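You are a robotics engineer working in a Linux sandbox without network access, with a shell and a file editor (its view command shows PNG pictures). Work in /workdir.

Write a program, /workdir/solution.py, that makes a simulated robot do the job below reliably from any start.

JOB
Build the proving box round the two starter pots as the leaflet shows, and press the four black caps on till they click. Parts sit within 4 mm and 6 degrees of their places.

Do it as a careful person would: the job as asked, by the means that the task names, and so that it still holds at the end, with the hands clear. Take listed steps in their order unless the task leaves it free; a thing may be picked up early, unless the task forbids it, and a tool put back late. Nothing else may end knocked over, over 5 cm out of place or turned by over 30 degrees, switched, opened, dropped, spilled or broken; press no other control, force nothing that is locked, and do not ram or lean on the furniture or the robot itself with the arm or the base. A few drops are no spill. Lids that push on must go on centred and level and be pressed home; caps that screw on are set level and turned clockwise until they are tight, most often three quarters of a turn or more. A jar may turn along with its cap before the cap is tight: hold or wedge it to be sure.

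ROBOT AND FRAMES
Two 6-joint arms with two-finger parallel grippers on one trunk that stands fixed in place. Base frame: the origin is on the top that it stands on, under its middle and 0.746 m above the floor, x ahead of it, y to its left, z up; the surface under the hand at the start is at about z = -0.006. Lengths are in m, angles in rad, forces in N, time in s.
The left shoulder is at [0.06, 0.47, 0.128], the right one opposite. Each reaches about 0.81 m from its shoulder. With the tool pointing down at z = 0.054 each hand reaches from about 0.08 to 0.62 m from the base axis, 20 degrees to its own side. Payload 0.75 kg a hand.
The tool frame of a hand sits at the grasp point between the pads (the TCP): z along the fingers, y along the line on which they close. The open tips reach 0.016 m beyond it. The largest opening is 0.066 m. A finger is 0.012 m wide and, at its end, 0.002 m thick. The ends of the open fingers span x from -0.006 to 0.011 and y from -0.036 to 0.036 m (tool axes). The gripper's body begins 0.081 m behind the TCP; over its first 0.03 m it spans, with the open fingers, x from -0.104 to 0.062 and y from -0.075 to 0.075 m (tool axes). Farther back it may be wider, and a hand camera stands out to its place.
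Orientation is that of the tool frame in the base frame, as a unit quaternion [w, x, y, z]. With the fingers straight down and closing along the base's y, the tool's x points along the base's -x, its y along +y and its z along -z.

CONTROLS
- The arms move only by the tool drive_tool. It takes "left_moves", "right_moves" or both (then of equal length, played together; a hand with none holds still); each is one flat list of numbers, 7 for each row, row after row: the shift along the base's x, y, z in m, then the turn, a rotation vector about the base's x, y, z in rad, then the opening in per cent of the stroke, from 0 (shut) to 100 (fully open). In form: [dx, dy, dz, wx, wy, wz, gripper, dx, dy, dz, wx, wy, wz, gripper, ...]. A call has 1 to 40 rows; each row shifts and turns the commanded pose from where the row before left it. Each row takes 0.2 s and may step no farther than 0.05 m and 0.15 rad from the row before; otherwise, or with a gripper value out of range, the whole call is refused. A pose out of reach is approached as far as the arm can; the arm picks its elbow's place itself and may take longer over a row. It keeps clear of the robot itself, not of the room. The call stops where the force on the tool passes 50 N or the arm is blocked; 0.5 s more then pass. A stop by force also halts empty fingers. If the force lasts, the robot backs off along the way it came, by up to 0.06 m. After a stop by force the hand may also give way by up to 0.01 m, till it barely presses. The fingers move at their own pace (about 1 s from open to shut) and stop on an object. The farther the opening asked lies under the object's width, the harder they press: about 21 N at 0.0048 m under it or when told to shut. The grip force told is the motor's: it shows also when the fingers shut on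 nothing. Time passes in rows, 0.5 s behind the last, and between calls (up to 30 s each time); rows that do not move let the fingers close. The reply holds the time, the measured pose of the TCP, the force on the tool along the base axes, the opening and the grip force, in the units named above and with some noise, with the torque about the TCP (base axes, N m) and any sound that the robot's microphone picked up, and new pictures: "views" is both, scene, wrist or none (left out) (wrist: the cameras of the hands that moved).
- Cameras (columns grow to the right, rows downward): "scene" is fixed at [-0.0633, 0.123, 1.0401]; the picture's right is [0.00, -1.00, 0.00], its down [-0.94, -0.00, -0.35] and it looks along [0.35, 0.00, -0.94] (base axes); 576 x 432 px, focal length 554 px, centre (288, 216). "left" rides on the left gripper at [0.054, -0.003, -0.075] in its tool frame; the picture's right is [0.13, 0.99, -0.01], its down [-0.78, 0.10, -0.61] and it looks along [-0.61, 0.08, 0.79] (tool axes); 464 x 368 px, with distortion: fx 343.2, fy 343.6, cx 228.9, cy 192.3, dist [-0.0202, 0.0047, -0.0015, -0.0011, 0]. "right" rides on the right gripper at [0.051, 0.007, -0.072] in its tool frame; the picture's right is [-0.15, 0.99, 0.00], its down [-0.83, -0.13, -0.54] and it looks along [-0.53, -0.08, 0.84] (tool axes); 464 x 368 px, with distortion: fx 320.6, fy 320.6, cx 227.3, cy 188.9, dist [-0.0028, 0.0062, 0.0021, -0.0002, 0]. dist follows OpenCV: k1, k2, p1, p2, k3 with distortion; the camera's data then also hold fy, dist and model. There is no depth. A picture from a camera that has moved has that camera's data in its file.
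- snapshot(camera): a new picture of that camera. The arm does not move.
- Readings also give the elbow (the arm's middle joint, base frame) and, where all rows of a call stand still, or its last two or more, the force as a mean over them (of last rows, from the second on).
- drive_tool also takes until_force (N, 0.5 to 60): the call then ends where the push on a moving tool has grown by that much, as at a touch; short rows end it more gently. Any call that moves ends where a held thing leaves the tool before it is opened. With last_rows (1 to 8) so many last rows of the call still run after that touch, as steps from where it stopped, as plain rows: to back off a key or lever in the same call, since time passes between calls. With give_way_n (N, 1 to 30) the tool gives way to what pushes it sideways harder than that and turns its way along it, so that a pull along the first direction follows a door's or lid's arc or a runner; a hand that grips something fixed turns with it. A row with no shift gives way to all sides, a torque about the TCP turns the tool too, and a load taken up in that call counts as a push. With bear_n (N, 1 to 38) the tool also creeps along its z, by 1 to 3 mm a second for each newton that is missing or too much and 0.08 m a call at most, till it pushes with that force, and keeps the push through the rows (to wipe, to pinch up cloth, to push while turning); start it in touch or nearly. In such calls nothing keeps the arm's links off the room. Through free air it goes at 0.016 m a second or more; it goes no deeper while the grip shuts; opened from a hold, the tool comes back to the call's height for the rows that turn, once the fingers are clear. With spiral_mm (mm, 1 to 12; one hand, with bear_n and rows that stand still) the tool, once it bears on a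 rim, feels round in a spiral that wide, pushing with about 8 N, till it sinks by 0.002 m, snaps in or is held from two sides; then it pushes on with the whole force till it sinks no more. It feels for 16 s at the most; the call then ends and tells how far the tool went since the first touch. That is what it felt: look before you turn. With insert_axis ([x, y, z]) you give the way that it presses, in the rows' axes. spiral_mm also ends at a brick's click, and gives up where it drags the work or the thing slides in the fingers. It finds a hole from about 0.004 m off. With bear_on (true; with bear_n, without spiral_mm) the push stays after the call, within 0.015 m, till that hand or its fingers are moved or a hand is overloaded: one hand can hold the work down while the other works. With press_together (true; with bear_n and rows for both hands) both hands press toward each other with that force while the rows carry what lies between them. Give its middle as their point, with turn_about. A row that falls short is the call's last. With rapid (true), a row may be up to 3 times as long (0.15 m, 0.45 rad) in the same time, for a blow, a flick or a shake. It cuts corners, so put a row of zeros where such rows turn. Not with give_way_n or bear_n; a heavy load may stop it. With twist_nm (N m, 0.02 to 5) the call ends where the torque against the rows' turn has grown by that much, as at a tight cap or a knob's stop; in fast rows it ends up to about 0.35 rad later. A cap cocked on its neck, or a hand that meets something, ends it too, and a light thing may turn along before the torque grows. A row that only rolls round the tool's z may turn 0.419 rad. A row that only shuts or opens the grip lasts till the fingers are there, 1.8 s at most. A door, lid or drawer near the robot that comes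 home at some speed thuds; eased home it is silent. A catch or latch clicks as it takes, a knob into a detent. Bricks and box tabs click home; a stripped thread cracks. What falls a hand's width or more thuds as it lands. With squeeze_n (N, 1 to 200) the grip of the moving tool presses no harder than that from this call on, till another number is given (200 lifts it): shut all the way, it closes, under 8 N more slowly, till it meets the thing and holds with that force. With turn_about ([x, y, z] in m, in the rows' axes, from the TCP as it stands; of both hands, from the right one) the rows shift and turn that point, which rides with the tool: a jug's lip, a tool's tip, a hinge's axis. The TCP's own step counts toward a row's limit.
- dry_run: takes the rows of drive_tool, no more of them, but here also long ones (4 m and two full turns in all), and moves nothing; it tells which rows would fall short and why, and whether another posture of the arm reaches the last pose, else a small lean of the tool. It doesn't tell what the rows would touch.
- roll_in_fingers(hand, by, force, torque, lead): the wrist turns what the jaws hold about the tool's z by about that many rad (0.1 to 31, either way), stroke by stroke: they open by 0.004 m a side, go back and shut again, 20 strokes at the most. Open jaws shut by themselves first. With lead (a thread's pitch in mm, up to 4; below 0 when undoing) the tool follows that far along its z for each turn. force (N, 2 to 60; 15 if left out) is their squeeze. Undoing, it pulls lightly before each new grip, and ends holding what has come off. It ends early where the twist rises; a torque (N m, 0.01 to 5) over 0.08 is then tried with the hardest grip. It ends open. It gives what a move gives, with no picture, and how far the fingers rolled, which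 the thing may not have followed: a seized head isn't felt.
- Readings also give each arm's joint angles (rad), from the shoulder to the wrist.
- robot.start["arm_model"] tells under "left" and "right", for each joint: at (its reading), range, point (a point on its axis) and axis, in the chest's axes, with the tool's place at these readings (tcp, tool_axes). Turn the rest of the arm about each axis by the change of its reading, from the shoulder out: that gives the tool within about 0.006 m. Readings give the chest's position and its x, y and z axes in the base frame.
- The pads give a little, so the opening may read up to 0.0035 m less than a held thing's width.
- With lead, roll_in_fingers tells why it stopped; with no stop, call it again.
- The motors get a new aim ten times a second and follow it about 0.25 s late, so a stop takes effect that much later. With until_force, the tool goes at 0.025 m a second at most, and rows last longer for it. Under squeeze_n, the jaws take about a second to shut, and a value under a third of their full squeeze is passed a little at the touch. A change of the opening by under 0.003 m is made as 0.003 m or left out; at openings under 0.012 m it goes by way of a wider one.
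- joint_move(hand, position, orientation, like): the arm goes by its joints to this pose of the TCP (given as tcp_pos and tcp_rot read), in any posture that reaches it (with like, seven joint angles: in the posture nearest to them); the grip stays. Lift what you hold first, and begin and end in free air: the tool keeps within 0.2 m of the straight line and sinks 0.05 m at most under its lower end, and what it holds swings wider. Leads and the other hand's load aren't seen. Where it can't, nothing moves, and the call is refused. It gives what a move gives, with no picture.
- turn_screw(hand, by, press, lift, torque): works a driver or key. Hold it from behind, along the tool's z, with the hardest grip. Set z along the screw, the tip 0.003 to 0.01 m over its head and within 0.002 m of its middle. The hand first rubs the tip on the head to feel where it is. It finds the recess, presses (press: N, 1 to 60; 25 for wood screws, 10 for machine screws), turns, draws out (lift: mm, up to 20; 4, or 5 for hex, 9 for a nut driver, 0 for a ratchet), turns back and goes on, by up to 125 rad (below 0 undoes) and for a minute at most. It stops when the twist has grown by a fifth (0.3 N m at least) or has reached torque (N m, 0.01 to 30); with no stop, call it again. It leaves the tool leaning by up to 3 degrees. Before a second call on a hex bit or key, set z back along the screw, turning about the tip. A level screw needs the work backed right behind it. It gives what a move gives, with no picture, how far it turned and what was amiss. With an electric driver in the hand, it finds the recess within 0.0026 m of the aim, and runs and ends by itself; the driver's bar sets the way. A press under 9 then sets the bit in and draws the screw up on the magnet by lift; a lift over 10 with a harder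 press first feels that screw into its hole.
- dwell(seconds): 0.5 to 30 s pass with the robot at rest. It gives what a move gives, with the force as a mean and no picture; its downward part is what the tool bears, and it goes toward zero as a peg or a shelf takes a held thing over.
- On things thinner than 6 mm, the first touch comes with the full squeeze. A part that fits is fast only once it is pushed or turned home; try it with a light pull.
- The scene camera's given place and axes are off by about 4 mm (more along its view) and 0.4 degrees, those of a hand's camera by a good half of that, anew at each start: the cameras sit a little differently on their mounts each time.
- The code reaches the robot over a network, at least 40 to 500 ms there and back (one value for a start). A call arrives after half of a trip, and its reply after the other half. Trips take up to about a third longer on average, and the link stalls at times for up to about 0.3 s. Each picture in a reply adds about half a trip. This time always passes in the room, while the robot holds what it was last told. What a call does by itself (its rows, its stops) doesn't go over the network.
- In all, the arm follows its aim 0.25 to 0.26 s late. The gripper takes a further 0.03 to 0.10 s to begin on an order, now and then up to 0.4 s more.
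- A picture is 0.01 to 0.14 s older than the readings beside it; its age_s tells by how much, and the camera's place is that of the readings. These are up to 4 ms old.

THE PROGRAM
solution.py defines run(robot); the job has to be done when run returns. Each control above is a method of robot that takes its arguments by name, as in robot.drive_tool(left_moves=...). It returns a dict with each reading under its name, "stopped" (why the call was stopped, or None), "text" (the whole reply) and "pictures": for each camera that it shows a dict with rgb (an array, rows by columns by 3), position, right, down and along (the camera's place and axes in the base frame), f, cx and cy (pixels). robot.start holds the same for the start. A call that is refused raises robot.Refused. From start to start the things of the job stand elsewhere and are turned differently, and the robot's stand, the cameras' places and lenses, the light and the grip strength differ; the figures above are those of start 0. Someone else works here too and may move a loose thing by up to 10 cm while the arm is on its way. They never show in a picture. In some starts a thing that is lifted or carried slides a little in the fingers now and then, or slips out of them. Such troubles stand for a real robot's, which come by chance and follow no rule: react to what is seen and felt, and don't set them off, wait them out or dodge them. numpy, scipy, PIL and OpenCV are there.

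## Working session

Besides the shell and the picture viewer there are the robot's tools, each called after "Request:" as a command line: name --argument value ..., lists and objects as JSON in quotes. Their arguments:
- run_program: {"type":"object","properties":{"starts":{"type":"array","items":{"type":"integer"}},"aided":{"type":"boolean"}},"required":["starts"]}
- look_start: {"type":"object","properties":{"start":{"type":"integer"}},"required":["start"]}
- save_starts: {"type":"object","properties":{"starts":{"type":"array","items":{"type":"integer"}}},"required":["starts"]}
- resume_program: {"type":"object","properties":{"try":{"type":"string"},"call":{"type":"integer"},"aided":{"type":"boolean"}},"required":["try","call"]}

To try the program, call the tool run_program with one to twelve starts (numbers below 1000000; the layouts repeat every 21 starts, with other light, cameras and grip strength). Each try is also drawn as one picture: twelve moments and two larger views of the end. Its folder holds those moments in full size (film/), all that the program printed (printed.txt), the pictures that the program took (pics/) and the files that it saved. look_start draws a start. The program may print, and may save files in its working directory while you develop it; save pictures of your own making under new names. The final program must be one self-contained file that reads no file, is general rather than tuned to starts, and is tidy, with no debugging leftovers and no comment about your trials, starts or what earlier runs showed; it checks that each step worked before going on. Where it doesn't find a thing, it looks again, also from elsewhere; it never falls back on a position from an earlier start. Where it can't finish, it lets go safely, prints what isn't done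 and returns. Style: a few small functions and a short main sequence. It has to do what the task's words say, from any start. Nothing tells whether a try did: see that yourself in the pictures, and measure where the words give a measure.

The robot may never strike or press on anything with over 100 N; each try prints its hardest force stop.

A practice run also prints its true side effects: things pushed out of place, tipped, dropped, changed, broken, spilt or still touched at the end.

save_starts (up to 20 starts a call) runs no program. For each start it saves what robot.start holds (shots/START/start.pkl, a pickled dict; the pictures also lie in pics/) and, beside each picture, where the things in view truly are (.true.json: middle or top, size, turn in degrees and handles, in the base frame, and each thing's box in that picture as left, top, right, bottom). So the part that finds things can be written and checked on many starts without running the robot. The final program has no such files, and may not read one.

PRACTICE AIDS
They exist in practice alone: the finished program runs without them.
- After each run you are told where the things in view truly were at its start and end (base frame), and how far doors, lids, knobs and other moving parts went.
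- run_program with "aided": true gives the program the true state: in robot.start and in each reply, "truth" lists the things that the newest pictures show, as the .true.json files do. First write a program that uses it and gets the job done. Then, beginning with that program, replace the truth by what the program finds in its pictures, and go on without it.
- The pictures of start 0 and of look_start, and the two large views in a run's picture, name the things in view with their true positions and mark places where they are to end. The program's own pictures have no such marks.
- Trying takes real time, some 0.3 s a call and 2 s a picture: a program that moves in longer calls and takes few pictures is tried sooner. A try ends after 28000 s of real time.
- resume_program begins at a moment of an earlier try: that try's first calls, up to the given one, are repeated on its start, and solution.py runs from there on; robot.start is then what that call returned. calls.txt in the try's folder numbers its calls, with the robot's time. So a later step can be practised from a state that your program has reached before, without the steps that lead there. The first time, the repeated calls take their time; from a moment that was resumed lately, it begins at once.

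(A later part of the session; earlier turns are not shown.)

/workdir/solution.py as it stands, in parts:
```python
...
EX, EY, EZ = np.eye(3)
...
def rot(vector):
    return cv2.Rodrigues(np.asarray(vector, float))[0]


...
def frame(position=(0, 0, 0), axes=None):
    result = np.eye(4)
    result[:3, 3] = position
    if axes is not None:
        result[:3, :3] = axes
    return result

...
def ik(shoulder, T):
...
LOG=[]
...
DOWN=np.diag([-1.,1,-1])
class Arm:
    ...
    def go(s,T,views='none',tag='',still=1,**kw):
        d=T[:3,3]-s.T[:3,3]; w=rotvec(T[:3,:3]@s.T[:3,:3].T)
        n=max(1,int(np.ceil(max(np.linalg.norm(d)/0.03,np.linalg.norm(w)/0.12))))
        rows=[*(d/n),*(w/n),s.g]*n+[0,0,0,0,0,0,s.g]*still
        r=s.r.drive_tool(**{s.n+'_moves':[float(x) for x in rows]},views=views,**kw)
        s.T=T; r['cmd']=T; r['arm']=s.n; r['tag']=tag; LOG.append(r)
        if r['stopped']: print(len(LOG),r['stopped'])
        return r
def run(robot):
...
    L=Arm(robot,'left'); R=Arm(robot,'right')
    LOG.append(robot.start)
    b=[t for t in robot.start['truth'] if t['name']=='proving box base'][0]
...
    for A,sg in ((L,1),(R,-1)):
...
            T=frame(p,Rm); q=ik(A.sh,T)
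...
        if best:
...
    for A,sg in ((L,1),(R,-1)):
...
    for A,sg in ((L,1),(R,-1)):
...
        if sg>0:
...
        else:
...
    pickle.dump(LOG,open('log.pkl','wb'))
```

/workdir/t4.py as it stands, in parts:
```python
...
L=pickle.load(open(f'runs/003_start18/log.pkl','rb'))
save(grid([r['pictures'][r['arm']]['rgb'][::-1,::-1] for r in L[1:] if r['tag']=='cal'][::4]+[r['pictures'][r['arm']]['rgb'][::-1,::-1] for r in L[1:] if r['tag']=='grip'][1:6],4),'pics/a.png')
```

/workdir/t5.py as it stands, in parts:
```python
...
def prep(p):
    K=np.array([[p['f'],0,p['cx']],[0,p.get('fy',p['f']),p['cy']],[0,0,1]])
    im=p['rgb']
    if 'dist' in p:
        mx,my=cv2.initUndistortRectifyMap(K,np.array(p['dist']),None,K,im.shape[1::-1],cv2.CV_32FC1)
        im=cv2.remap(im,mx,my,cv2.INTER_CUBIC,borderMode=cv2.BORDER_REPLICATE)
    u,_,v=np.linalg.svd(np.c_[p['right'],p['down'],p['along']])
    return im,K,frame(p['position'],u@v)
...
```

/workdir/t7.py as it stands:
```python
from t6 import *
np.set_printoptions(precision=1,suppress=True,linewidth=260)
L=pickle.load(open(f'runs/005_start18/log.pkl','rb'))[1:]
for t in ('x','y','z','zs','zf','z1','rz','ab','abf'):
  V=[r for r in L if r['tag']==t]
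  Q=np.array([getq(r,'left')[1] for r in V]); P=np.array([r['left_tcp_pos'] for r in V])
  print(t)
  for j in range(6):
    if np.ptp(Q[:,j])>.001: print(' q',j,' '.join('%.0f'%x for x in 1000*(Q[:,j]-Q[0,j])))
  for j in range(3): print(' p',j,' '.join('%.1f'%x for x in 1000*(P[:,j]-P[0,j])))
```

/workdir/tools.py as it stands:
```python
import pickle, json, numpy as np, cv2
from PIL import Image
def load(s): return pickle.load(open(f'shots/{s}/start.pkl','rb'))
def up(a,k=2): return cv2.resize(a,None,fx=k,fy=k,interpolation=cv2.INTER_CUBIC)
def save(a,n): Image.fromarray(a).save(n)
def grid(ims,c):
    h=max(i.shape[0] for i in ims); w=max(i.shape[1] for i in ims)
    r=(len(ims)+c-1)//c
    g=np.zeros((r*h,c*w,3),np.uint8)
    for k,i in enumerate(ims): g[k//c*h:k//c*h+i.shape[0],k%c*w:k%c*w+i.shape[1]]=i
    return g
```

Request:
run_program --starts '[18]' --aided true

```text
start 18: the program ran to its end; ended at 211 s after 222 calls; force stops 0; side effects: none; picture: runs/005_start18/film.png
truly, at the start (base frame, m): proving box base middle [0.343, -0.005, 0.008], turned -84.0 degrees; water dish middle [0.15, 0.317, 0.006], turned -148.0 degrees; pot shelf middle [0.301, 0.34, 0.025], turned -84.0 degrees; rye starter pot middle [0.229, 0.18, 0.031], turned -84.0 degrees; wheat starter pot middle [0.316, 0.188, 0.031], turned -84.0 degrees; corner post middle [0.32, -0.196, 0.065], turned -84.0 degrees; corner post middle [0.326, -0.261, 0.065], turned 6.0 degrees; corner post middle [0.333, -0.326, 0.065], turned -84.0 degrees; corner post middle [0.339, -0.391, 0.065], turned -174.0 degrees; window pane middle [0.447, -0.235, 0.048], turned -84.0 degrees; end panel middle [0.382, -0.208, 0.048], turned -84.0 degrees; window pane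 middle [0.505, -0.229, 0.048], turned -84.0 degrees; end panel middle [0.394, -0.327, 0.048], turned -84.0 degrees; proving box lid middle [0.412, 0.288, 0.017], turned 96.0 degrees; dial thermometer middle [0.492, -0.474, 0.018], turned 125.0 degrees; post cap middle [0.256, -0.202, 0.009], turned -84.0 degrees
truly, at the end (base frame, m): proving box base middle [0.343, -0.005, 0.008], turned -84.0 degrees; water dish middle [0.15, 0.317, 0.006], turned -148.0 degrees; pot shelf middle [0.301, 0.34, 0.025], turned -84.0 degrees; rye starter pot middle [0.229, 0.18, 0.031], turned -84.0 degrees; wheat starter pot middle [0.316, 0.188, 0.031], turned -84.0 degrees; corner post middle [0.32, -0.196, 0.065], turned -84.0 degrees; corner post middle [0.326, -0.261, 0.065], turned 6.0 degrees; corner post middle [0.333, -0.326, 0.065], turned -84.0 degrees; corner post middle [0.339, -0.391, 0.065], turned -174.0 degrees; window pane middle [0.447, -0.235, 0.048], turned -84.0 degrees; end panel middle [0.382, -0.208, 0.048], turned -84.0 degrees; window pane middle [0.505, -0.229, 0.048], turned -84.0 degrees; end panel middle [0.394, -0.327, 0.048], turned -84.0 degrees; proving box lid middle [0.412, 0.288, 0.017], turned 96.0 degrees; dial thermometer middle [0.492, -0.474, 0.018], turned 125.0 degrees; post cap middle [0.256, -0.202, 0.009], turned -84.0 degrees
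{'stopped': None, 'text': 'every row is in reach', 'every row is in reach': '', 'truth': [{'name': 'proving box base', 'centre': [0.343, -0.005, 0.008], 'size': [0.211, 0.144, 0.034], 'yaw': -84.0, 'tilt': 0, 'foot_top_z': [-0.008, 0.025]}, {'name': 'water dish', 'centre': [0.15, 0.317, 0.006], 'size': [0.096, 0.05, 0.016], 'yaw': -148.0, 'tilt': 7, 'foot_top_z': [-0.008, 0.02]}, {'name': 'pot shelf', 'centre': [0.301, 0.34, 0.025], 'size': [0.13, 0.067, 0.048], 'yaw': -84.0, 'tilt': 0, 'foot_top_z': [0.001, 0.049]}, {'name': 'rye starter pot', 'centre': [0.229, 0.18, 0.031], 'size': [0.051, 0.051, 0.059], 'yaw': -84.0, 'tilt': 0, 'foot_top_z': [0.001, 0.06]}, {'name': 'wheat starter pot', 'centre': [0.316, 0.188, 0.031], 'size': [0.051, 0.051, 0.059], 'yaw': -84.0, 'tilt': 0, 'foot_top_z': [0.001, 0.06]}, {'name': 'corner post', 'centre': [0.32, -0.196, 0.065], 'size': [0.019, 0.019, 0.128], 'yaw': -84.0, 'tilt': 0, 'foot_top_z': [0.001, 0.129]}, {'name': 'corner post', 'centre': [0.326, -0.261, 0.065], 'size': [0.019, 0.019, 0.128], 'yaw': 6.0, 'tilt': 0, 'foot_top_z': [0.001, 0.129]}, {'name': 'corner post', 'centre': [0.333, -0.326, 0.065], 'size': [0.019, 0.019, 0.128], 'yaw': -84.0, 'tilt': 0, 'foot_top_z': [0.001, 0.129]}, {'name': 'corner post', 'centre': [0.339, -0.391, 0.065], 'size': [0.019, 0.019, 0.128], 'yaw': -174.0, 'tilt': 0, 'foot_top_z': [0.001, 0.129]}, {'name': 'window pane', 'centre': [0.447, -0.235, 0.048], 'size': [0.152, 0.004, 0.093], 'yaw': -84.0, 'tilt': 2, 'foot_top_z': [0.001, 0.094]}, {'name': 'end panel', 'centre': [0.382, -0.208, 0.048], 'size': [0.085, 0.004, 0.093], 'yaw': -84.0, 'tilt': 2, 'foot_top_z': [0.001, 0.094]}, {'name': 'window pane', 'centre': [0.505, -0.229, 0.048], 'size': [0.152, 0.004, 0.093], 'yaw': -84.0, 'tilt': 2, 'foot_top_z':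 [0.001, 0.094]}, {'name': 'end panel', 'centre': [0.394, -0.327, 0.048], 'size': [0.085, 0.004, 0.093], 'yaw': -84.0, 'tilt': 2, 'foot_top_z': [0.001, 0.094]}, {'name': 'proving box lid', 'centre': [0.412, 0.288, 0.017], 'size': [0.192, 0.125, 0.033], 'yaw': 96.0, 'tilt': 0, 'foot_top_z': [0.001, 0.033]}, {'name': 'dial thermometer', 'centre': [0.492, -0.474, 0.018], 'size': [0.031, 0.031, 0.054], 'yaw': 125.0, 'tilt': 180, 'foot_top_z': [-0.008, 0.045]}, {'name': 'post cap', 'centre': [0.256, -0.202, 0.009], 'size': [0.019, 0.019, 0.016], 'yaw': -84.0, 'tilt': 0, 'foot_top_z': [0.001, 0.017]}], 'pictures': {}}
```

```bash
cd /workdir; python3 t7.py
```

```text
x
 q 1 0 0 0 0 1 1 3 3 3 3 3 7 7 7 10 10 10 10 12 12 12 14 14 14
 q 2 0 0 0 0 -0 -0 -4 -5 -5 -5 -5 -9 -9 -9 -12 -13 -13 -13 -14 -14 -14 -16 -17 -17
 q 4 0 0 0 0 0 0 1 2 2 2 2 3 3 3 3 3 3 3 3 3 3 3 3 3
 p 0 0.0 0.0 0.0 0.0 0.1 0.1 0.8 1.0 1.0 1.0 1.0 1.8 1.9 1.9 2.8 2.9 2.9 2.9 3.3 3.3 3.3 4.1 4.2 4.2
 p 1 0.0 0.0 0.0 0.0 0.0 0.0 0.0 0.0 0.0 0.0 0.0 0.1 0.1 0.1 0.0 0.0 0.0 0.0 0.1 0.1 0.1 0.2 0.2 0.2
 p 2 0.0 0.0 0.0 0.0 -0.3 -0.3 -0.1 0.1 0.1 0.1 0.1 0.0 -0.2 -0.2 0.0 0.1 0.1 0.1 -0.6 -0.6 -0.6 -0.6 -0.5 -0.5
y
 q 0 0 0 0 0 0 0 3 3 3 3 3 6 6 6 6 6 6 7 7 10 10 10 10 10
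 q 1 0 0 0 0 0 0 0 0 0 0 0 0 0 0 0 0 0 2 2 2 2 2 2 2
 q 2 0 0 0 0 0 0 -0 -0 -0 -0 -0 -0 -0 -0 -0 -0 -0 -3 -3 -2 -2 -2 -2 -2
 q 4 0 0 0 0 0 0 1 1 1 1 1 1 1 1 1 1 1 2 2 2 2 2 2 2
 q 5 0 0 0 0 0 0 3 3 3 3 3 5 5 5 5 5 5 7 7 8 10 10 10 10
 p 0 0.0 0.0 0.0 0.0 0.0 0.0 -0.2 -0.2 -0.2 -0.2 -0.2 -0.1 -0.1 -0.1 -0.1 -0.1 -0.1 0.4 0.4 0.2 0.2 0.2 0.2 0.2
 p 1 0.0 0.0 0.0 0.0 0.0 0.0 1.1 1.2 1.2 1.2 1.2 2.2 2.2 2.2 2.2 2.2 2.2 2.6 2.6 3.6 3.8 3.8 3.8 3.8
 p 2 0.0 0.0 0.0 0.0 0.0 0.0 0.1 0.1 0.1 0.1 0.1 -0.1 -0.1 -0.1 -0.1 -0.1 -0.1 0.2 0.2 0.0 0.0 0.0 0.0 0.0
z
 q 1 0 0 0 0 0 1 0 0 0 1 1 1 1 1 1 1 1 1 1 2 2 2 2 2
 q 2 0 0 0 0 0 1 3 3 3 3 3 3 9 9 9 9 9 9 9 9 9 9 9 15
 q 4 0 0 0 0 0 -2 -3 -3 -3 -6 -6 -6 -9 -9 -10 -10 -10 -10 -10 -13 -13 -13 -13 -16
 p 0 0.0 0.0 0.0 0.0 0.0 0.3 0.1 0.1 0.1 0.5 0.5 0.5 -0.2 -0.2 0.1 0.1 0.1 0.1 0.1 0.7 0.7 0.7 0.7 -0.2
 p 1 0.0 0.0 0.0 0.0 0.0 0.1 0.3 0.3 0.3 0.1 0.1 0.1 0.4 0.4 0.4 0.4 0.4 0.4 0.4 0.1 0.1 0.1 0.1 0.2
 p 2 0.0 0.0 0.0 0.0 0.0 -0.7 -1.0 -1.0 -1.0 -1.3 -1.3 -1.3 -3.1 -3.2 -3.2 -3.2 -3.2 -3.2 -3.2 -3.7 -3.7 -3.7 -3.7 -5.2
zs
 q 0 0 0 0 0 0 0 1 1 1 1 1 1 1 1 1 1 1 1 1 2 2 2 2 2
 q 1 0 0 0 0 0 0 -0 0 0 0 0 0 1 1 1 1 2 2 2 2 2 2 2 2
 q 2 0 0 0 0 0 0 4 4 4 4 4 4 5 5 5 5 5 5 5 8 8 8 9 12
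 q 4 0 0 0 0 0 0 -3 -3 -3 -3 -3 -3 -7 -7 -7 -7 -7 -7 -7 -10 -10 -10 -13 -14
 q 5 0 0 0 0 0 0 2 2 2 2 2 2 2 2 2 2 2 2 2 2 2 2 2 2
 p 0 0.0 0.0 0.0 0.0 0.0 0.0 -0.4 -0.4 -0.4 -0.4 -0.4 -0.4 0.1 0.1 0.1 0.1 0.4 0.4 0.4 0.1 0.1 0.1 0.4 0.0
 p 1 0.0 0.0 0.0 0.0 0.0 0.0 0.4 0.4 0.4 0.4 0.4 0.4 0.4 0.4 0.4 0.4 0.4 0.4 0.4 0.6 0.6 0.6 0.6 0.8
 p 2 0.0 0.0 0.0 0.0 0.0 0.0 -1.2 -1.3 -1.3 -1.3 -1.3 -1.3 -1.9 -1.9 -1.9 -1.9 -2.4 -2.4 -2.4 -3.3 -3.3 -3.3 -3.8 -4.4
zf
 q 2 0 0 0 0 2 3 3 3 7 7 7 7 7 7 7 8 8 8 8 11 11 11 13 13
 q 4 0 0 0 0 -2 -2 -2 -2 -7 -7 -7 -7 -7 -7 -7 -11 -11 -11 -11 -12 -12 -12 -14 -14
 p 0 0.0 0.0 0.0 0.0 0.0 -0.1 -0.1 -0.1 -0.3 -0.3 -0.3 -0.3 -0.4 -0.3 -0.3 0.1 0.1 0.1 0.1 -0.2 -0.2 -0.2 -0.3 -0.3
 p 1 0.0 0.0 0.0 0.0 -0.2 -0.2 -0.2 -0.2 -0.3 -0.3 -0.3 -0.3 -0.3 -0.3 -0.3 -0.3 -0.3 -0.3 -0.3 -0.2 -0.2 -0.2 -0.3 -0.3
 p 2 0.0 0.0 0.0 0.0 -1.1 -1.2 -1.2 -1.2 -2.2 -2.2 -2.2 -2.2 -2.2 -2.2 -2.2 -2.6 -2.6 -2.6 -2.6 -3.3 -3.3 -3.4 -4.1 -4.1
z1
 q 1 0 0 1 0 1 2 2 3 3 4 4 6 6 6 6 8 8 9 9 9 9 12 11 12
 q 2 0 6 7 14 14 14 18 21 25 25 30 31 33 36 40 42 43 45 47 53 56 58 60 63
 q 4 0 -5 -7 -12 -15 -16 -21 -25 -30 -30 -34 -38 -38 -42 -46 -49 -51 -55 -58 -63 -66 -71 -72 -75
 p 0 0.0 -0.3 0.0 -0.7 -0.5 -0.2 -0.2 0.2 0.0 0.0 -0.4 0.1 -0.3 -0.2 -0.4 -0.4 -0.2 0.0 0.1 -0.2 -0.6 -0.2 -0.6 -0.6
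 p 1 0.0 0.2 0.2 0.2 0.2 0.0 0.2 0.2 0.1 0.1 0.1 0.1 0.2 0.0 0.1 0.1 0.1 0.2 -0.1 0.0 0.1 0.2 0.1 0.1
 p 2 0.0 -1.8 -2.3 -4.2 -4.7 -5.0 -6.2 -7.4 -8.7 -8.9 -10.2 -11.7 -12.5 -13.0 -14.1 -15.5 -15.9 -17.0 -17.8 -19.2 -20.2 -21.8 -22.1 -23.4
rz
 q 1 0 2 2 2 2 2 2 2 2 2 2 2 2 2 2 2 2 2 2 2 2 2 2 2
 q 5 0 -1 -1 -1 -1 -10 -10 -10 -10 -10 -10 -10 -10 -18 -18 -18 -18 -18 -18 -18 -18 -18 -26 -26
 p 0 0.0 0.2 0.2 0.2 0.2 0.2 0.2 0.2 0.2 0.2 0.2 0.2 0.2 0.2 0.2 0.2 0.2 0.2 0.2 0.2 0.2 0.2 0.2 0.2
 p 1 0.0 -0.1 -0.1 -0.1 -0.1 -0.1 -0.1 -0.1 -0.1 -0.1 -0.1 -0.1 -0.1 -0.1 -0.1 -0.1 -0.1 0.0 0.0 -0.1 -0.1 0.0 -0.1 -0.1
 p 2 0.0 -0.9 -0.9 -0.9 -0.9 -0.9 -0.9 -0.9 -0.9 -0.9 -0.9 -0.9 -0.9 -0.9 -0.9 -0.9 -0.9 -0.9 -0.9 -0.9 -0.9 -0.9 -0.9 -0.9
ab
 q 2 0 0 -1 -1 -1 0 -2 -1 0 2 0 2
 q 4 0 0 1 1 1 1 2 1 -0 -0 0 -0
 p 0 0.0 -0.2 0.0 0.1 0.2 -0.3 0.1 0.1 -0.2 -0.7 -0.1 -0.4
 p 1 0.0 -0.1 -0.2 -0.2 0.0 -0.1 0.1 -0.1 0.0 -0.1 -0.3 -0.1
 p 2 0.0 0.0 0.3 0.7 0.3 0.2 0.9 0.5 -0.1 -0.6 -0.2 -0.4
abf
 q 2 0 -0 -0 1 5 5 2 3 -1 -0 -2 -1
 q 4 0 1 -2 -1 -1 -2 -2 -0 -0 -0 0 -0
 q 5 0 0 -0 0 -0 -0 -2 -2 -2 -2 -2 -2
 p 0 0.0 0.0 0.5 0.0 -0.9 -0.9 -0.2 -0.7 0.4 0.1 0.6 0.3
 p 1 0.0 0.2 0.2 0.0 -0.1 -0.2 0.2 0.1 0.1 0.2 0.2 0.0
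 p 2 0.0 0.0 0.2 -0.2 -1.3 -1.2 -0.4 -0.8 0.6 0.1 0.8 0.2
```

```bash
cd /workdir
python3 - <<'E'
s=open('solution.py').read()
s=s[:s.index('def run(robot)')]
s+='''def run(robot):
    import os,socket
    print(os.cpu_count(),socket.gethostname(),os.getcwd(),cv2.__version__)
    L=Arm(robot,'left'); R=Arm(robot,'right')
    LOG.append(robot.start)
    b=[t for t in robot.start['truth'] if t['name']=='proving box base'][0]
    c=np.array(b['centre']); B=frame(c,rot(EZ*np.radians(b['yaw'])))
    for A,sg in ((L,1),(R,-1)):
        A.go(frame([*A.T[:2,3],.3],DOWN))
        A.go(frame([.26,sg*.16,.33],DOWN),'wrist' if sg>0 else 'both','first',still=2)
    def look(A,uv,yaw,dist,tag):
        c=(B@[*uv,0.01,1])[:3]; az=np.arctan2(*(c-A.sh)[1::-1]); best=None
        for lean in np.arange(0,.9,.05):
          for d in (dist,dist+.05,dist+.1,dist+.15):
           for dy in (0,.3,-.3,.6,-.6):
            Rm=rot(-lean*np.array([-np.sin(az),np.cos(az),0]))@rot(EZ*(yaw+dy))@rot(EY*.15)@DOWN
            p=c-Rm@np.array([-.38,0,.92])*d-Rm@[.05,0,-.072]
            T=frame(p,Rm); q=ik(A.sh,T)
            if q is None or q[2]<.6 or q[4]>2.1 or q[4]<.3 or p[2]<.2 or p[0]>b['centre'][0]+.04 or p[0]<.17: continue
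            cost=lean+4*(d-dist)+abs(dy)
            if best is None or cost<best[0]: best=(cost,T)
        if best:
            A.go(best[1],'wrist',tag,still=2)
    for A,sg in ((L,1),(R,-1)):
        A.go(frame([.33,sg*.4,.33],DOWN))
    for A,sg in ((L,1),(R,-1)):
        for yaw in (0,-.8,-1.6,-2.2): look(A,(0,0),sg*yaw,.3,'cal')
        if sg>0:
            for uv,yaw in (((-.28,.05),0),((-.3,-.08),0),((-.32,-.08),1.2)): look(A,uv,yaw,.36,'survey')
        else:
            for uv,yaw in (((.25,.05),0),((.36,.08),0),((.34,.03),-1.2),((.32,-.1),-1.5),((.3,-.08),0)): look(A,uv,yaw,.36,'survey')
        A.go(frame([.33,sg*.4,.33],DOWN),'scene' if sg<0 else 'none','end')
    pickle.dump(LOG,open('log.pkl','wb'))
'''
open('solution.py','w').write(s)
E
hostname; python3 - <<'E'
from t5 import *
L=pickle.load(open(f'runs/003_start19/log.pkl','rb'))
G=[r for r in L[1:] if r['tag']=='grip']
ims=[]
for r in (G[7],G[2]):
    im,K,T=prep(r['pictures']['right']); im=up((255*np.clip(im/120,0,1)**.6).astype(np.uint8),2)
    for x in range(0,464,50): cv2.putText(im,str(x),(2*x,12),0,.4,(255,0,0)); cv2.line(im,(2*x,0),(2*x,736),(255,0,0))
    for y in range(0,368,50): cv2.putText(im,str(y),(0,2*y),0,.4,(255,0,0)); cv2.line(im,(0,2*y),(928,2*y),(255,0,0))
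    ims.append(im[200:])
save(grid(ims,2),'pics/a.png')
E
```

```text
bash: hostname: command not found
```

View /workdir/pics/a.png

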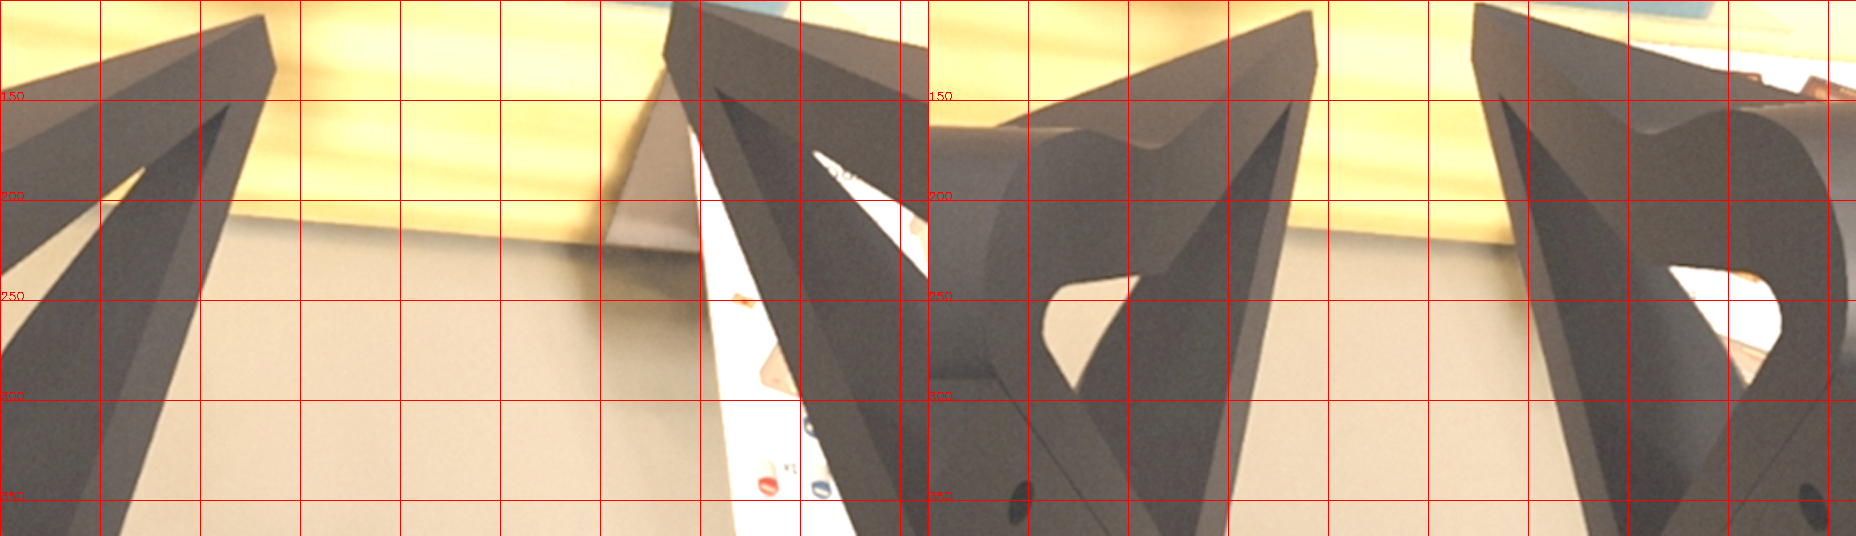

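Request:
run_program --starts '[1,2,3,4,5,7,8,11,13,14]' --aided true

```text
start 1: the program ran to its end; ended at 68 s after 24 calls; force stops 0; side effects: none; picture: runs/006_start1/film.png
truly, at the start (base frame, m): proving box base middle [0.341, 0.166, 0.012], turned -92.0 degrees; water dish middle [0.248, 0.526, 0.012], turned -70.0 degrees; pot shelf middle [0.341, 0.509, 0.029], turned -92.0 degrees; rye starter pot middle [0.244, 0.373, 0.035], turned -92.0 degrees; wheat starter pot middle [0.337, 0.37, 0.035], turned -92.0 degrees; corner post middle [0.29, -0.013, 0.072], turned -92.0 degrees; corner post middle [0.288, -0.083, 0.072], turned -2.0 degrees; corner post middle [0.286, -0.152, 0.072], turned -92.0 degrees; corner post middle [0.289, -0.2, 0.072], turned -178.0 degrees; window pane middle [0.42, -0.072, 0.054], turned -92.0 degrees; end panel middle [0.354, -0.034, 0.054], turned -92.0 degrees; window pane middle [0.481, -0.074, 0.054], turned -92.0 degrees; end panel middle [0.351, -0.162, 0.054], turned -92.0 degrees; proving box lid middle [0.452, 0.448, 0.021], turned 88.0 degrees; dial thermometer middle [0.356, -0.252, 0.021], turned 97.0 degrees; post cap middle [0.222, -0.011, 0.013], turned -92.0 degrees
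truly, at the end (base frame, m): proving box base middle [0.341, 0.166, 0.012], turned -92.0 degrees; water dish middle [0.248, 0.526, 0.012], turned -70.0 degrees; pot shelf middle [0.341, 0.509, 0.029], turned -92.0 degrees; rye starter pot middle [0.244, 0.373, 0.035], turned -92.0 degrees; wheat starter pot middle [0.337, 0.37, 0.035], turned -92.0 degrees; corner post middle [0.29, -0.013, 0.072], turned -92.0 degrees; corner post middle [0.288, -0.083, 0.072], turned -2.0 degrees; corner post middle [0.286, -0.152, 0.072], turned -92.0 degrees; corner post middle [0.289, -0.2, 0.072], turned -178.0 degrees; window pane middle [0.42, -0.072, 0.054], turned -92.0 degrees; end panel middle [0.354, -0.034, 0.054], turned -92.0 degrees; window pane middle [0.481, -0.074, 0.054], turned -92.0 degrees; end panel middle [0.351, -0.162, 0.054], turned -92.0 degrees; proving box lid middle [0.452, 0.448, 0.021], turned 88.0 degrees; dial thermometer middle [0.356, -0.252, 0.021], turned 97.0 degrees; post cap middle [0.222, -0.011, 0.013], turned -92.0 degrees
2 vm /workdir/runs/006_start1 4.12.0

start 2: the program ran to its end; ended at 65 s after 24 calls; force stops 0; side effects: none; picture: runs/006_start2/film.png
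truly, at the start (base frame, m): proving box base middle [0.335, -0.087, 0.015], turned -84.0 degrees; water dish middle [0.137, 0.239, 0.013], turned 88.0 degrees; pot shelf middle [0.287, 0.26, 0.034], turned -84.0 degrees; rye starter pot middle [0.209, 0.094, 0.04], turned -84.0 degrees; wheat starter pot middle [0.304, 0.104, 0.04], turned -84.0 degrees; corner post middle [0.304, -0.266, 0.078], turned -84.0 degrees; corner post middle [0.312, -0.339, 0.078], turned 6.0 degrees; corner post middle [0.32, -0.412, 0.078], turned -84.0 degrees; corner post middle [0.328, -0.484, 0.078], turned -174.0 degrees; window pane middle [0.448, -0.309, 0.059], turned -84.0 degrees; end panel middle [0.374, -0.279, 0.059], turned -84.0 degrees; window pane middle [0.512, -0.302, 0.059], turned -84.0 degrees; end panel middle [0.388, -0.413, 0.059], turned -84.0 degrees; proving box lid middle [0.409, 0.208, 0.025], turned -85.0 degrees; dial thermometer middle [0.559, -0.458, 0.025], turned -143.0 degrees; post cap middle [0.233, -0.274, 0.016], turned -84.0 degrees
truly, at the end (base frame, m): proving box base middle [0.335, -0.087, 0.015], turned -84.0 degrees; water dish middle [0.137, 0.239, 0.013], turned 88.0 degrees; pot shelf middle [0.287, 0.26, 0.034], turned -84.0 degrees; rye starter pot middle [0.209, 0.094, 0.04], turned -84.0 degrees; wheat starter pot middle [0.304, 0.104, 0.04], turned -84.0 degrees; corner post middle [0.304, -0.266, 0.078], turned -84.0 degrees; corner post middle [0.312, -0.339, 0.078], turned 6.0 degrees; corner post middle [0.32, -0.412, 0.078], turned -84.0 degrees; corner post middle [0.328, -0.484, 0.078], turned -174.0 degrees; window pane middle [0.448, -0.309, 0.059], turned -84.0 degrees; end panel middle [0.374, -0.279, 0.059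], turned -84.0 degrees; window pane middle [0.512, -0.302, 0.059], turned -84.0 degrees; end panel middle [0.388, -0.413, 0.059], turned -84.0 degrees; proving box lid middle [0.409, 0.208, 0.025], turned -85.0 degrees; dial thermometer middle [0.559, -0.458, 0.025], turned -143.0 degrees; post cap middle [0.233, -0.274, 0.016], turned -84.0 degrees
2 vm /workdir/runs/006_start2 4.12.0

start 3: the program ran to its end; ended at 68 s after 24 calls; force stops 0; side effects: none; picture: runs/006_start3/film.png
truly, at the start (base frame, m): proving box base middle [0.333, 0.169, 0.016], turned -98.0 degrees; water dish middle [0.287, 0.535, 0.017], turned -76.0 degrees; pot shelf middle [0.373, 0.508, 0.032], turned -98.0 degrees; rye starter pot middle [0.266, 0.385, 0.038], turned -98.0 degrees; wheat starter pot middle [0.354, 0.372, 0.038], turned -98.0 degrees; corner post middle [0.266, -0.018, 0.071], turned -96.0 degrees; corner post middle [0.259, -0.081, 0.071], turned -6.0 degrees; corner post middle [0.253, -0.144, 0.071], turned -96.0 degrees; corner post middle [0.246, -0.207, 0.071], turned 174.0 degrees; window pane middle [0.383, -0.081, 0.054], turned -96.0 degrees; end panel middle [0.326, -0.042, 0.054], turned -96.0 degrees; window pane middle [0.439, -0.087, 0.054], turned -96.0 degrees; end panel middle [0.314, -0.158, 0.054], turned -96.0 degrees; proving box lid middle [0.479, 0.417, 0.025], turned 83.0 degrees; dial thermometer middle [0.399, -0.315, 0.026], turned -67.0 degrees; post cap middle [0.204, -0.011, 0.017], turned -96.0 degrees
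truly, at the end (base frame, m): proving box base middle [0.333, 0.169, 0.016], turned -98.0 degrees; water dish middle [0.287, 0.535, 0.017], turned -76.0 degrees; pot shelf middle [0.373, 0.508, 0.032], turned -98.0 degrees; rye starter pot middle [0.266, 0.385, 0.038], turned -98.0 degrees; wheat starter pot middle [0.354, 0.372, 0.038], turned -98.0 degrees; corner post middle [0.266, -0.018, 0.071], turned -96.0 degrees; corner post middle [0.259, -0.081, 0.071], turned -6.0 degrees; corner post middle [0.253, -0.144, 0.071], turned -96.0 degrees; corner post middle [0.246, -0.207, 0.071], turned 174.0 degrees; window pane middle [0.383, -0.081, 0.054], turned -96.0 degrees; end panel middle [0.326, -0.042, 0.054], turned -96.0 degrees; window pane middle [0.439, -0.087, 0.054], turned -96.0 degrees; end panel middle [0.314, -0.158, 0.054], turned -96.0 degrees; proving box lid middle [0.479, 0.417, 0.025], turned 83.0 degrees; dial thermometer middle [0.399, -0.315, 0.026], turned -67.0 degrees; post cap middle [0.204, -0.011, 0.017], turned -96.0 degrees
2 vm /workdir/runs/006_start3 4.12.0

start 4: the program ran to its end; ended at 65 s after 24 calls; force stops 0; side effects: none; picture: runs/006_start4/film.png
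truly, at the start (base frame, m): proving box base middle [0.344, 0.176, 0.012], turned -88.0 degrees; water dish middle [0.217, 0.52, 0.013], turned -87.0 degrees; pot shelf middle [0.321, 0.524, 0.031], turned -88.0 degrees; rye starter pot middle [0.234, 0.366, 0.037], turned -88.0 degrees; wheat starter pot middle [0.327, 0.369, 0.037], turned -88.0 degrees; corner post middle [0.303, -0.006, 0.073], turned -88.0 degrees; corner post middle [0.306, -0.076, 0.073], turned 2.0 degrees; corner post middle [0.308, -0.146, 0.073], turned -88.0 degrees; corner post middle [0.311, -0.216, 0.073], turned -171.0 degrees; window pane middle [0.428, -0.047, 0.054], turned -95.0 degrees; end panel middle [0.369, -0.023, 0.054], turned -88.0 degrees; window pane middle [0.494, -0.078, 0.054], turned -68.0 degrees; end panel middle [0.374, -0.152, 0.054], turned -88.0 degrees; proving box lid middle [0.436, 0.464, 0.022], turned 92.0 degrees; post cap middle [0.234, -0.008, 0.013], turned -88.0 degrees; post cap middle [0.237, -0.078, 0.013], turned -88.0 degrees
truly, at the end (base frame, m): proving box base middle [0.344, 0.176, 0.012], turned -88.0 degrees; water dish middle [0.217, 0.52, 0.013], turned -87.0 degrees; pot shelf middle [0.321, 0.524, 0.031], turned -88.0 degrees; rye starter pot middle [0.234, 0.366, 0.037], turned -88.0 degrees; wheat starter pot middle [0.327, 0.369, 0.037], turned -88.0 degrees; corner post middle [0.303, -0.006, 0.073], turned -88.0 degrees; corner post middle [0.306, -0.076, 0.073], turned 2.0 degrees; corner post middle [0.308, -0.146, 0.073], turned -88.0 degrees; corner post middle [0.311, -0.216, 0.073], turned -171.0 degrees; window pane middle [0.428, -0.047, 0.054], turned -95.0 degrees; end panel middle [0.369, -0.023, 0.054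], turned -88.0 degrees; window pane middle [0.494, -0.078, 0.054], turned -68.0 degrees; end panel middle [0.374, -0.152, 0.054], turned -88.0 degrees; proving box lid middle [0.436, 0.464, 0.022], turned 92.0 degrees; dial thermometer middle [0.494, -0.252, 0.021], turned -135.0 degrees; post cap middle [0.234, -0.008, 0.013], turned -88.0 degrees
2 vm /workdir/runs/006_start4 4.12.0

start 5: the program ran to its end; ended at 74 s after 24 calls; force stops 0; side effects: none; picture: runs/006_start5/film.png
truly, at the start (base frame, m): proving box base middle [0.349, 0.179, 0.01], turned -92.0 degrees; water dish middle [0.252, 0.551, 0.011], turned 90.0 degrees; pot shelf middle [0.351, 0.524, 0.028], turned -92.0 degrees; rye starter pot middle [0.253, 0.383, 0.034], turned -92.0 degrees; wheat starter pot middle [0.346, 0.38, 0.034], turned -92.0 degrees; corner post middle [0.298, -0.003, 0.069], turned -92.0 degrees; corner post middle [0.295, -0.071, 0.069], turned -2.0 degrees; corner post middle [0.293, -0.138, 0.069], turned -92.0 degrees; corner post middle [0.313, -0.188, 0.069], turned -172.0 degrees; window pane middle [0.423, -0.061, 0.051], turned -92.0 degrees; end panel middle [0.36, -0.024, 0.051], turned -92.0 degrees; window pane middle [0.483, -0.063, 0.051], turned -92.0 degrees; end panel middle [0.356, -0.148, 0.051], turned -92.0 degrees; proving box lid middle [0.462, 0.46, 0.02], turned -97.0 degrees; dial thermometer middle [0.411, -0.223, 0.019], turned 167.0 degrees; post cap middle [0.231, -0.001, 0.011], turned -92.0 degrees
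truly, at the end (base frame, m): proving box base middle [0.349, 0.179, 0.01], turned -92.0 degrees; water dish middle [0.252, 0.551, 0.011], turned 90.0 degrees; pot shelf middle [0.351, 0.524, 0.028], turned -92.0 degrees; rye starter pot middle [0.253, 0.383, 0.034], turned -92.0 degrees; wheat starter pot middle [0.346, 0.38, 0.034], turned -92.0 degrees; corner post middle [0.298, -0.003, 0.069], turned -92.0 degrees; corner post middle [0.295, -0.071, 0.069], turned -2.0 degrees; corner post middle [0.293, -0.138, 0.069], turned -92.0 degrees; corner post middle [0.313, -0.188, 0.069], turned -172.0 degrees; window pane middle [0.423, -0.061, 0.051], turned -92.0 degrees; end panel middle [0.36, -0.024, 0.051], turned -92.0 degrees; window pane middle [0.483, -0.063, 0.051], turned -92.0 degrees; end panel middle [0.356, -0.148, 0.051], turned -92.0 degrees; proving box lid middle [0.462, 0.46, 0.02], turned -97.0 degrees; dial thermometer middle [0.411, -0.223, 0.019], turned 167.0 degrees; post cap middle [0.231, -0.001, 0.011], turned -92.0 degrees
2 vm /workdir/runs/006_start5 4.12.0

start 7: the program ran to its end; ended at 65 s after 23 calls; force stops 0; side effects: none; picture: runs/006_start7/film.png
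truly, at the start (base frame, m): proving box base middle [0.338, -0.129, 0.013], turned -79.0 degrees; water dish middle [0.105, 0.209, 0.012], turned -123.0 degrees; pot shelf middle [0.263, 0.203, 0.03], turned -79.0 degrees; rye starter pot middle [0.193, 0.053, 0.036], turned -79.0 degrees; wheat starter pot middle [0.288, 0.071, 0.036], turned -79.0 degrees; corner post middle [0.329, -0.319, 0.071], turned -79.0 degrees; corner post middle [0.342, -0.385, 0.071], turned 11.0 degrees; corner post middle [0.354, -0.45, 0.071], turned -79.0 degrees; corner post middle [0.367, -0.516, 0.071], turned -86.0 degrees; window pane middle [0.463, -0.347, 0.053], turned -79.0 degrees; end panel middle [0.394, -0.325, 0.053], turned -79.0 degrees; window pane middle [0.521, -0.336, 0.053], turned -79.0 degrees; end panel middle [0.417, -0.446, 0.053], turned -79.0 degrees; proving box lid middle [0.388, 0.171, 0.022], turned 101.0 degrees; dial thermometer middle [0.422, -0.537, 0.022], turned -134.0 degrees; post cap middle [0.264, -0.331, 0.014], turned -79.0 degrees
truly, at the end (base frame, m): proving box base middle [0.338, -0.129, 0.013], turned -79.0 degrees; water dish middle [0.105, 0.209, 0.012], turned -123.0 degrees; pot shelf middle [0.263, 0.203, 0.03], turned -79.0 degrees; rye starter pot middle [0.193, 0.053, 0.036], turned -79.0 degrees; wheat starter pot middle [0.288, 0.071, 0.036], turned -79.0 degrees; corner post middle [0.329, -0.319, 0.071], turned -79.0 degrees; corner post middle [0.342, -0.385, 0.071], turned 11.0 degrees; corner post middle [0.354, -0.45, 0.071], turned -79.0 degrees; corner post middle [0.367, -0.516, 0.071], turned -86.0 degrees; window pane middle [0.463, -0.347, 0.053], turned -79.0 degrees; end panel middle [0.394, -0.325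, 0.053], turned -79.0 degrees; window pane middle [0.521, -0.336, 0.053], turned -79.0 degrees; end panel middle [0.417, -0.446, 0.053], turned -79.0 degrees; proving box lid middle [0.388, 0.171, 0.022], turned 101.0 degrees; dial thermometer middle [0.422, -0.537, 0.022], turned -134.0 degrees; post cap middle [0.264, -0.331, 0.014], turned -79.0 degrees
2 vm /workdir/runs/006_start7 4.12.0

start 8: the program ran to its end; ended at 64 s after 23 calls; force stops 0; side effects: none; picture: runs/006_start8/film.png
truly, at the start (base frame, m): proving box base middle [0.329, -0.096, 0.008], turned -77.0 degrees; water dish middle [0.073, 0.226, 0.005], turned 83.0 degrees; pot shelf middle [0.241, 0.24, 0.025], turned -77.0 degrees; rye starter pot middle [0.182, 0.071, 0.031], turned -77.0 degrees; wheat starter pot middle [0.275, 0.093, 0.031], turned -77.0 degrees; corner post middle [0.331, -0.291, 0.063], turned -77.0 degrees; corner post middle [0.345, -0.353, 0.063], turned 13.0 degrees; corner post middle [0.36, -0.414, 0.063], turned -77.0 degrees; corner post middle [0.374, -0.476, 0.063], turned -167.0 degrees; window pane middle [0.459, -0.313, 0.047], turned -77.0 degrees; end panel middle [0.393, -0.295, 0.047], turned -77.0 degrees; window pane middle [0.514, -0.301, 0.047], turned -77.0 degrees; end panel middle [0.419, -0.409, 0.047], turned -77.0 degrees; proving box lid middle [0.364, 0.214, 0.018], turned 102.0 degrees; dial thermometer middle [0.618, -0.524, 0.007], turned -73.0 degrees; post cap middle [0.27, -0.305, 0.009], turned -77.0 degrees
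truly, at the end (base frame, m): proving box base middle [0.329, -0.096, 0.008], turned -77.0 degrees; water dish middle [0.073, 0.226, 0.005], turned 83.0 degrees; pot shelf middle [0.241, 0.24, 0.025], turned -77.0 degrees; rye starter pot middle [0.182, 0.071, 0.031], turned -77.0 degrees; wheat starter pot middle [0.275, 0.093, 0.031], turned -77.0 degrees; corner post middle [0.331, -0.291, 0.063], turned -77.0 degrees; corner post middle [0.345, -0.353, 0.063], turned 13.0 degrees; corner post middle [0.36, -0.414, 0.063], turned -77.0 degrees; corner post middle [0.374, -0.476, 0.063], turned -167.0 degrees; window pane middle [0.459, -0.313, 0.047], turned -77.0 degrees; end panel middle [0.393, -0.295, 0.047], turned -77.0 degrees; window pane middle [0.514, -0.301, 0.047], turned -77.0 degrees; end panel middle [0.419, -0.409, 0.047], turned -77.0 degrees; proving box lid middle [0.364, 0.214, 0.018], turned 102.0 degrees; dial thermometer middle [0.618, -0.524, 0.007], turned -73.0 degrees; post cap middle [0.27, -0.305, 0.009], turned -77.0 degrees
2 vm /workdir/runs/006_start8 4.12.0

start 11: the program ran to its end; ended at 73 s after 24 calls; force stops 0; side effects: none; picture: runs/006_start11/film.png
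truly, at the start (base frame, m): proving box base middle [0.342, 0.145, 0.011], turned -91.0 degrees; water dish middle [0.206, 0.509, 0.012], turned -56.0 degrees; pot shelf middle [0.336, 0.492, 0.028], turned -91.0 degrees; rye starter pot middle [0.242, 0.344, 0.034], turned -91.0 degrees; wheat starter pot middle [0.334, 0.343, 0.034], turned -91.0 degrees; corner post middle [0.297, -0.041, 0.068], turned -91.0 degrees; corner post middle [0.296, -0.107, 0.068], turned -1.0 degrees; corner post middle [0.296, -0.172, 0.068], turned -91.0 degrees; corner post middle [0.295, -0.238, 0.068], turned 179.0 degrees; window pane middle [0.42, -0.095, 0.05], turned -91.0 degrees; end panel middle [0.358, -0.06, 0.05], turned -91.0 degrees; window pane middle [0.478, -0.095, 0.05], turned -91.0 degrees; end panel middle [0.357, -0.181, 0.05], turned -91.0 degrees; proving box lid middle [0.447, 0.429, 0.021], turned 89.0 degrees; dial thermometer middle [0.12, -0.241, 0.021], turned -159.0 degrees; post cap middle [0.232, -0.04, 0.012], turned -91.0 degrees
truly, at the end (base frame, m): proving box base middle [0.342, 0.145, 0.011], turned -91.0 degrees; water dish middle [0.206, 0.509, 0.012], turned -56.0 degrees; pot shelf middle [0.336, 0.492, 0.028], turned -91.0 degrees; rye starter pot middle [0.242, 0.344, 0.034], turned -91.0 degrees; wheat starter pot middle [0.334, 0.343, 0.034], turned -91.0 degrees; corner post middle [0.297, -0.041, 0.068], turned -91.0 degrees; corner post middle [0.296, -0.107, 0.068], turned -1.0 degrees; corner post middle [0.296, -0.172, 0.068], turned -91.0 degrees; corner post middle [0.295, -0.238, 0.068], turned 179.0 degrees; window pane middle [0.42, -0.095, 0.05], turned -91.0 degrees; end panel middle [0.358, -0.06, 0.05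], turned -91.0 degrees; window pane middle [0.478, -0.095, 0.05], turned -91.0 degrees; end panel middle [0.357, -0.181, 0.05], turned -91.0 degrees; proving box lid middle [0.447, 0.429, 0.021], turned 89.0 degrees; dial thermometer middle [0.12, -0.241, 0.021], turned -159.0 degrees; post cap middle [0.232, -0.04, 0.012], turned -91.0 degrees
2 vm /workdir/runs/006_start11 4.12.0

start 13: the program ran to its end; ended at 65 s after 23 calls; force stops 0; side effects: none; picture: runs/006_start13/film.png
truly, at the start (base frame, m): proving box base middle [0.348, -0.126, 0.011], turned -78.0 degrees; water dish middle [0.132, 0.179, 0.013], turned -43.0 degrees; pot shelf middle [0.265, 0.214, 0.03], turned -78.0 degrees; rye starter pot middle [0.205, 0.042, 0.035], turned -78.0 degrees; wheat starter pot middle [0.297, 0.061, 0.035], turned -78.0 degrees; corner post middle [0.342, -0.315, 0.07], turned -78.0 degrees; corner post middle [0.356, -0.381, 0.07], turned 12.0 degrees; corner post middle [0.37, -0.447, 0.07], turned -78.0 degrees; corner post middle [0.384, -0.513, 0.07], turned -168.0 degrees; window pane middle [0.478, -0.341, 0.052], turned -78.0 degrees; end panel middle [0.408, -0.32, 0.052], turned -78.0 degrees; window pane middle [0.537, -0.328, 0.052], turned -78.0 degrees; end panel middle [0.433, -0.442, 0.052], turned -78.0 degrees; proving box lid middle [0.401, 0.168, 0.022], turned 102.0 degrees; dial thermometer middle [0.573, -0.505, 0.01], turned 25.0 degrees; post cap middle [0.305, -0.461, 0.012], turned -78.0 degrees
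truly, at the end (base frame, m): proving box base middle [0.348, -0.126, 0.011], turned -78.0 degrees; water dish middle [0.132, 0.179, 0.013], turned -43.0 degrees; pot shelf middle [0.265, 0.214, 0.03], turned -78.0 degrees; rye starter pot middle [0.205, 0.042, 0.035], turned -78.0 degrees; wheat starter pot middle [0.297, 0.061, 0.035], turned -78.0 degrees; corner post middle [0.342, -0.315, 0.07], turned -78.0 degrees; corner post middle [0.356, -0.381, 0.07], turned 12.0 degrees; corner post middle [0.37, -0.447, 0.07], turned -78.0 degrees; corner post middle [0.384, -0.513, 0.07], turned -168.0 degrees; window pane middle [0.478, -0.341, 0.052], turned -78.0 degrees; end panel middle [0.408, -0.32, 0.052], turned -78.0 degrees; window pane middle [0.537, -0.328, 0.052], turned -78.0 degrees; end panel middle [0.433, -0.442, 0.052], turned -78.0 degrees; proving box lid middle [0.401, 0.168, 0.022], turned 102.0 degrees; dial thermometer middle [0.573, -0.505, 0.01], turned 25.0 degrees; post cap middle [0.277, -0.329, 0.012], turned -78.0 degrees
2 vm /workdir/runs/006_start13 4.12.0

start 14: the program ran to its end; ended at 67 s after 24 calls; force stops 0; side effects: none; picture: runs/006_start14/film.png
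truly, at the start (base frame, m): proving box base middle [0.353, 0.132, 0.016], turned -100.0 degrees; water dish middle [0.283, 0.543, 0.016], turned 59.0 degrees; pot shelf middle [0.405, 0.476, 0.033], turned -100.0 degrees; rye starter pot middle [0.288, 0.342, 0.039], turned -100.0 degrees; wheat starter pot middle [0.378, 0.326, 0.039], turned -100.0 degrees; corner post middle [0.276, -0.038, 0.076], turned -100.0 degrees; corner post middle [0.264, -0.107, 0.076], turned -10.0 degrees; corner post middle [0.251, -0.175, 0.076], turned -100.0 degrees; corner post middle [0.26, -0.235, 0.076], turned 172.0 degrees; window pane middle [0.395, -0.116, 0.058], turned -100.0 degrees; end panel middle [0.336, -0.069, 0.058], turned -100.0 degrees; window pane middle [0.455, -0.127, 0.058], turned -100.0 degrees; end panel middle [0.313, -0.194, 0.058], turned -100.0 degrees; proving box lid middle [0.509, 0.393, 0.025], turned 80.0 degrees; dial thermometer middle [0.412, -0.234, 0.025], turned 99.0 degrees; post cap middle [0.209, -0.026, 0.017], turned -100.0 degrees
truly, at the end (base frame, m): proving box base middle [0.353, 0.132, 0.016], turned -100.0 degrees; water dish middle [0.283, 0.543, 0.016], turned 59.0 degrees; pot shelf middle [0.405, 0.476, 0.033], turned -100.0 degrees; rye starter pot middle [0.288, 0.342, 0.039], turned -100.0 degrees; wheat starter pot middle [0.378, 0.326, 0.039], turned -100.0 degrees; corner post middle [0.276, -0.038, 0.076], turned -100.0 degrees; corner post middle [0.264, -0.107, 0.076], turned -10.0 degrees; corner post middle [0.251, -0.175, 0.076], turned -100.0 degrees; corner post middle [0.26, -0.235, 0.076], turned 172.0 degrees; window pane middle [0.395, -0.116, 0.058], turned -100.0 degrees; end panel middle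 [0.336, -0.069, 0.058], turned -100.0 degrees; window pane middle [0.455, -0.127, 0.058], turned -100.0 degrees; end panel middle [0.313, -0.194, 0.058], turned -100.0 degrees; proving box lid middle [0.509, 0.393, 0.025], turned 80.0 degrees; dial thermometer middle [0.412, -0.234, 0.025], turned 99.0 degrees; post cap middle [0.209, -0.026, 0.017], turned -100.0 degrees
2 vm /workdir/runs/006_start14 4.12.0
```

```bash
cd /workdir; ls -la --time-style=full-iso runs/006*/log.pkl | cut -c24-
```

```text
t 12608297 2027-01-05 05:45:18.649388458 +0000 runs/006_start1/log.pkl
t 12608457 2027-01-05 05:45:50.037389605 +0000 runs/006_start11/log.pkl
t 12091545 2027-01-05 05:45:27.593388785 +0000 runs/006_start13/log.pkl
t 12608442 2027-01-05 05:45:16.409388376 +0000 runs/006_start14/log.pkl
t 12608512 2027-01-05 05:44:36.397386914 +0000 runs/006_start2/log.pkl
t 12608363 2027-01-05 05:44:51.205387455 +0000 runs/006_start3/log.pkl
t 12608725 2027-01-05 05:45:46.105389462 +0000 runs/006_start4/log.pkl
t 12608438 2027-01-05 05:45:19.605388493 +0000 runs/006_start5/log.pkl
t 12090990 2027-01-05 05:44:34.405386841 +0000 runs/006_start7/log.pkl
t 12091417 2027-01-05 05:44:35.829386893 +0000 runs/006_start8/log.pkl
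```

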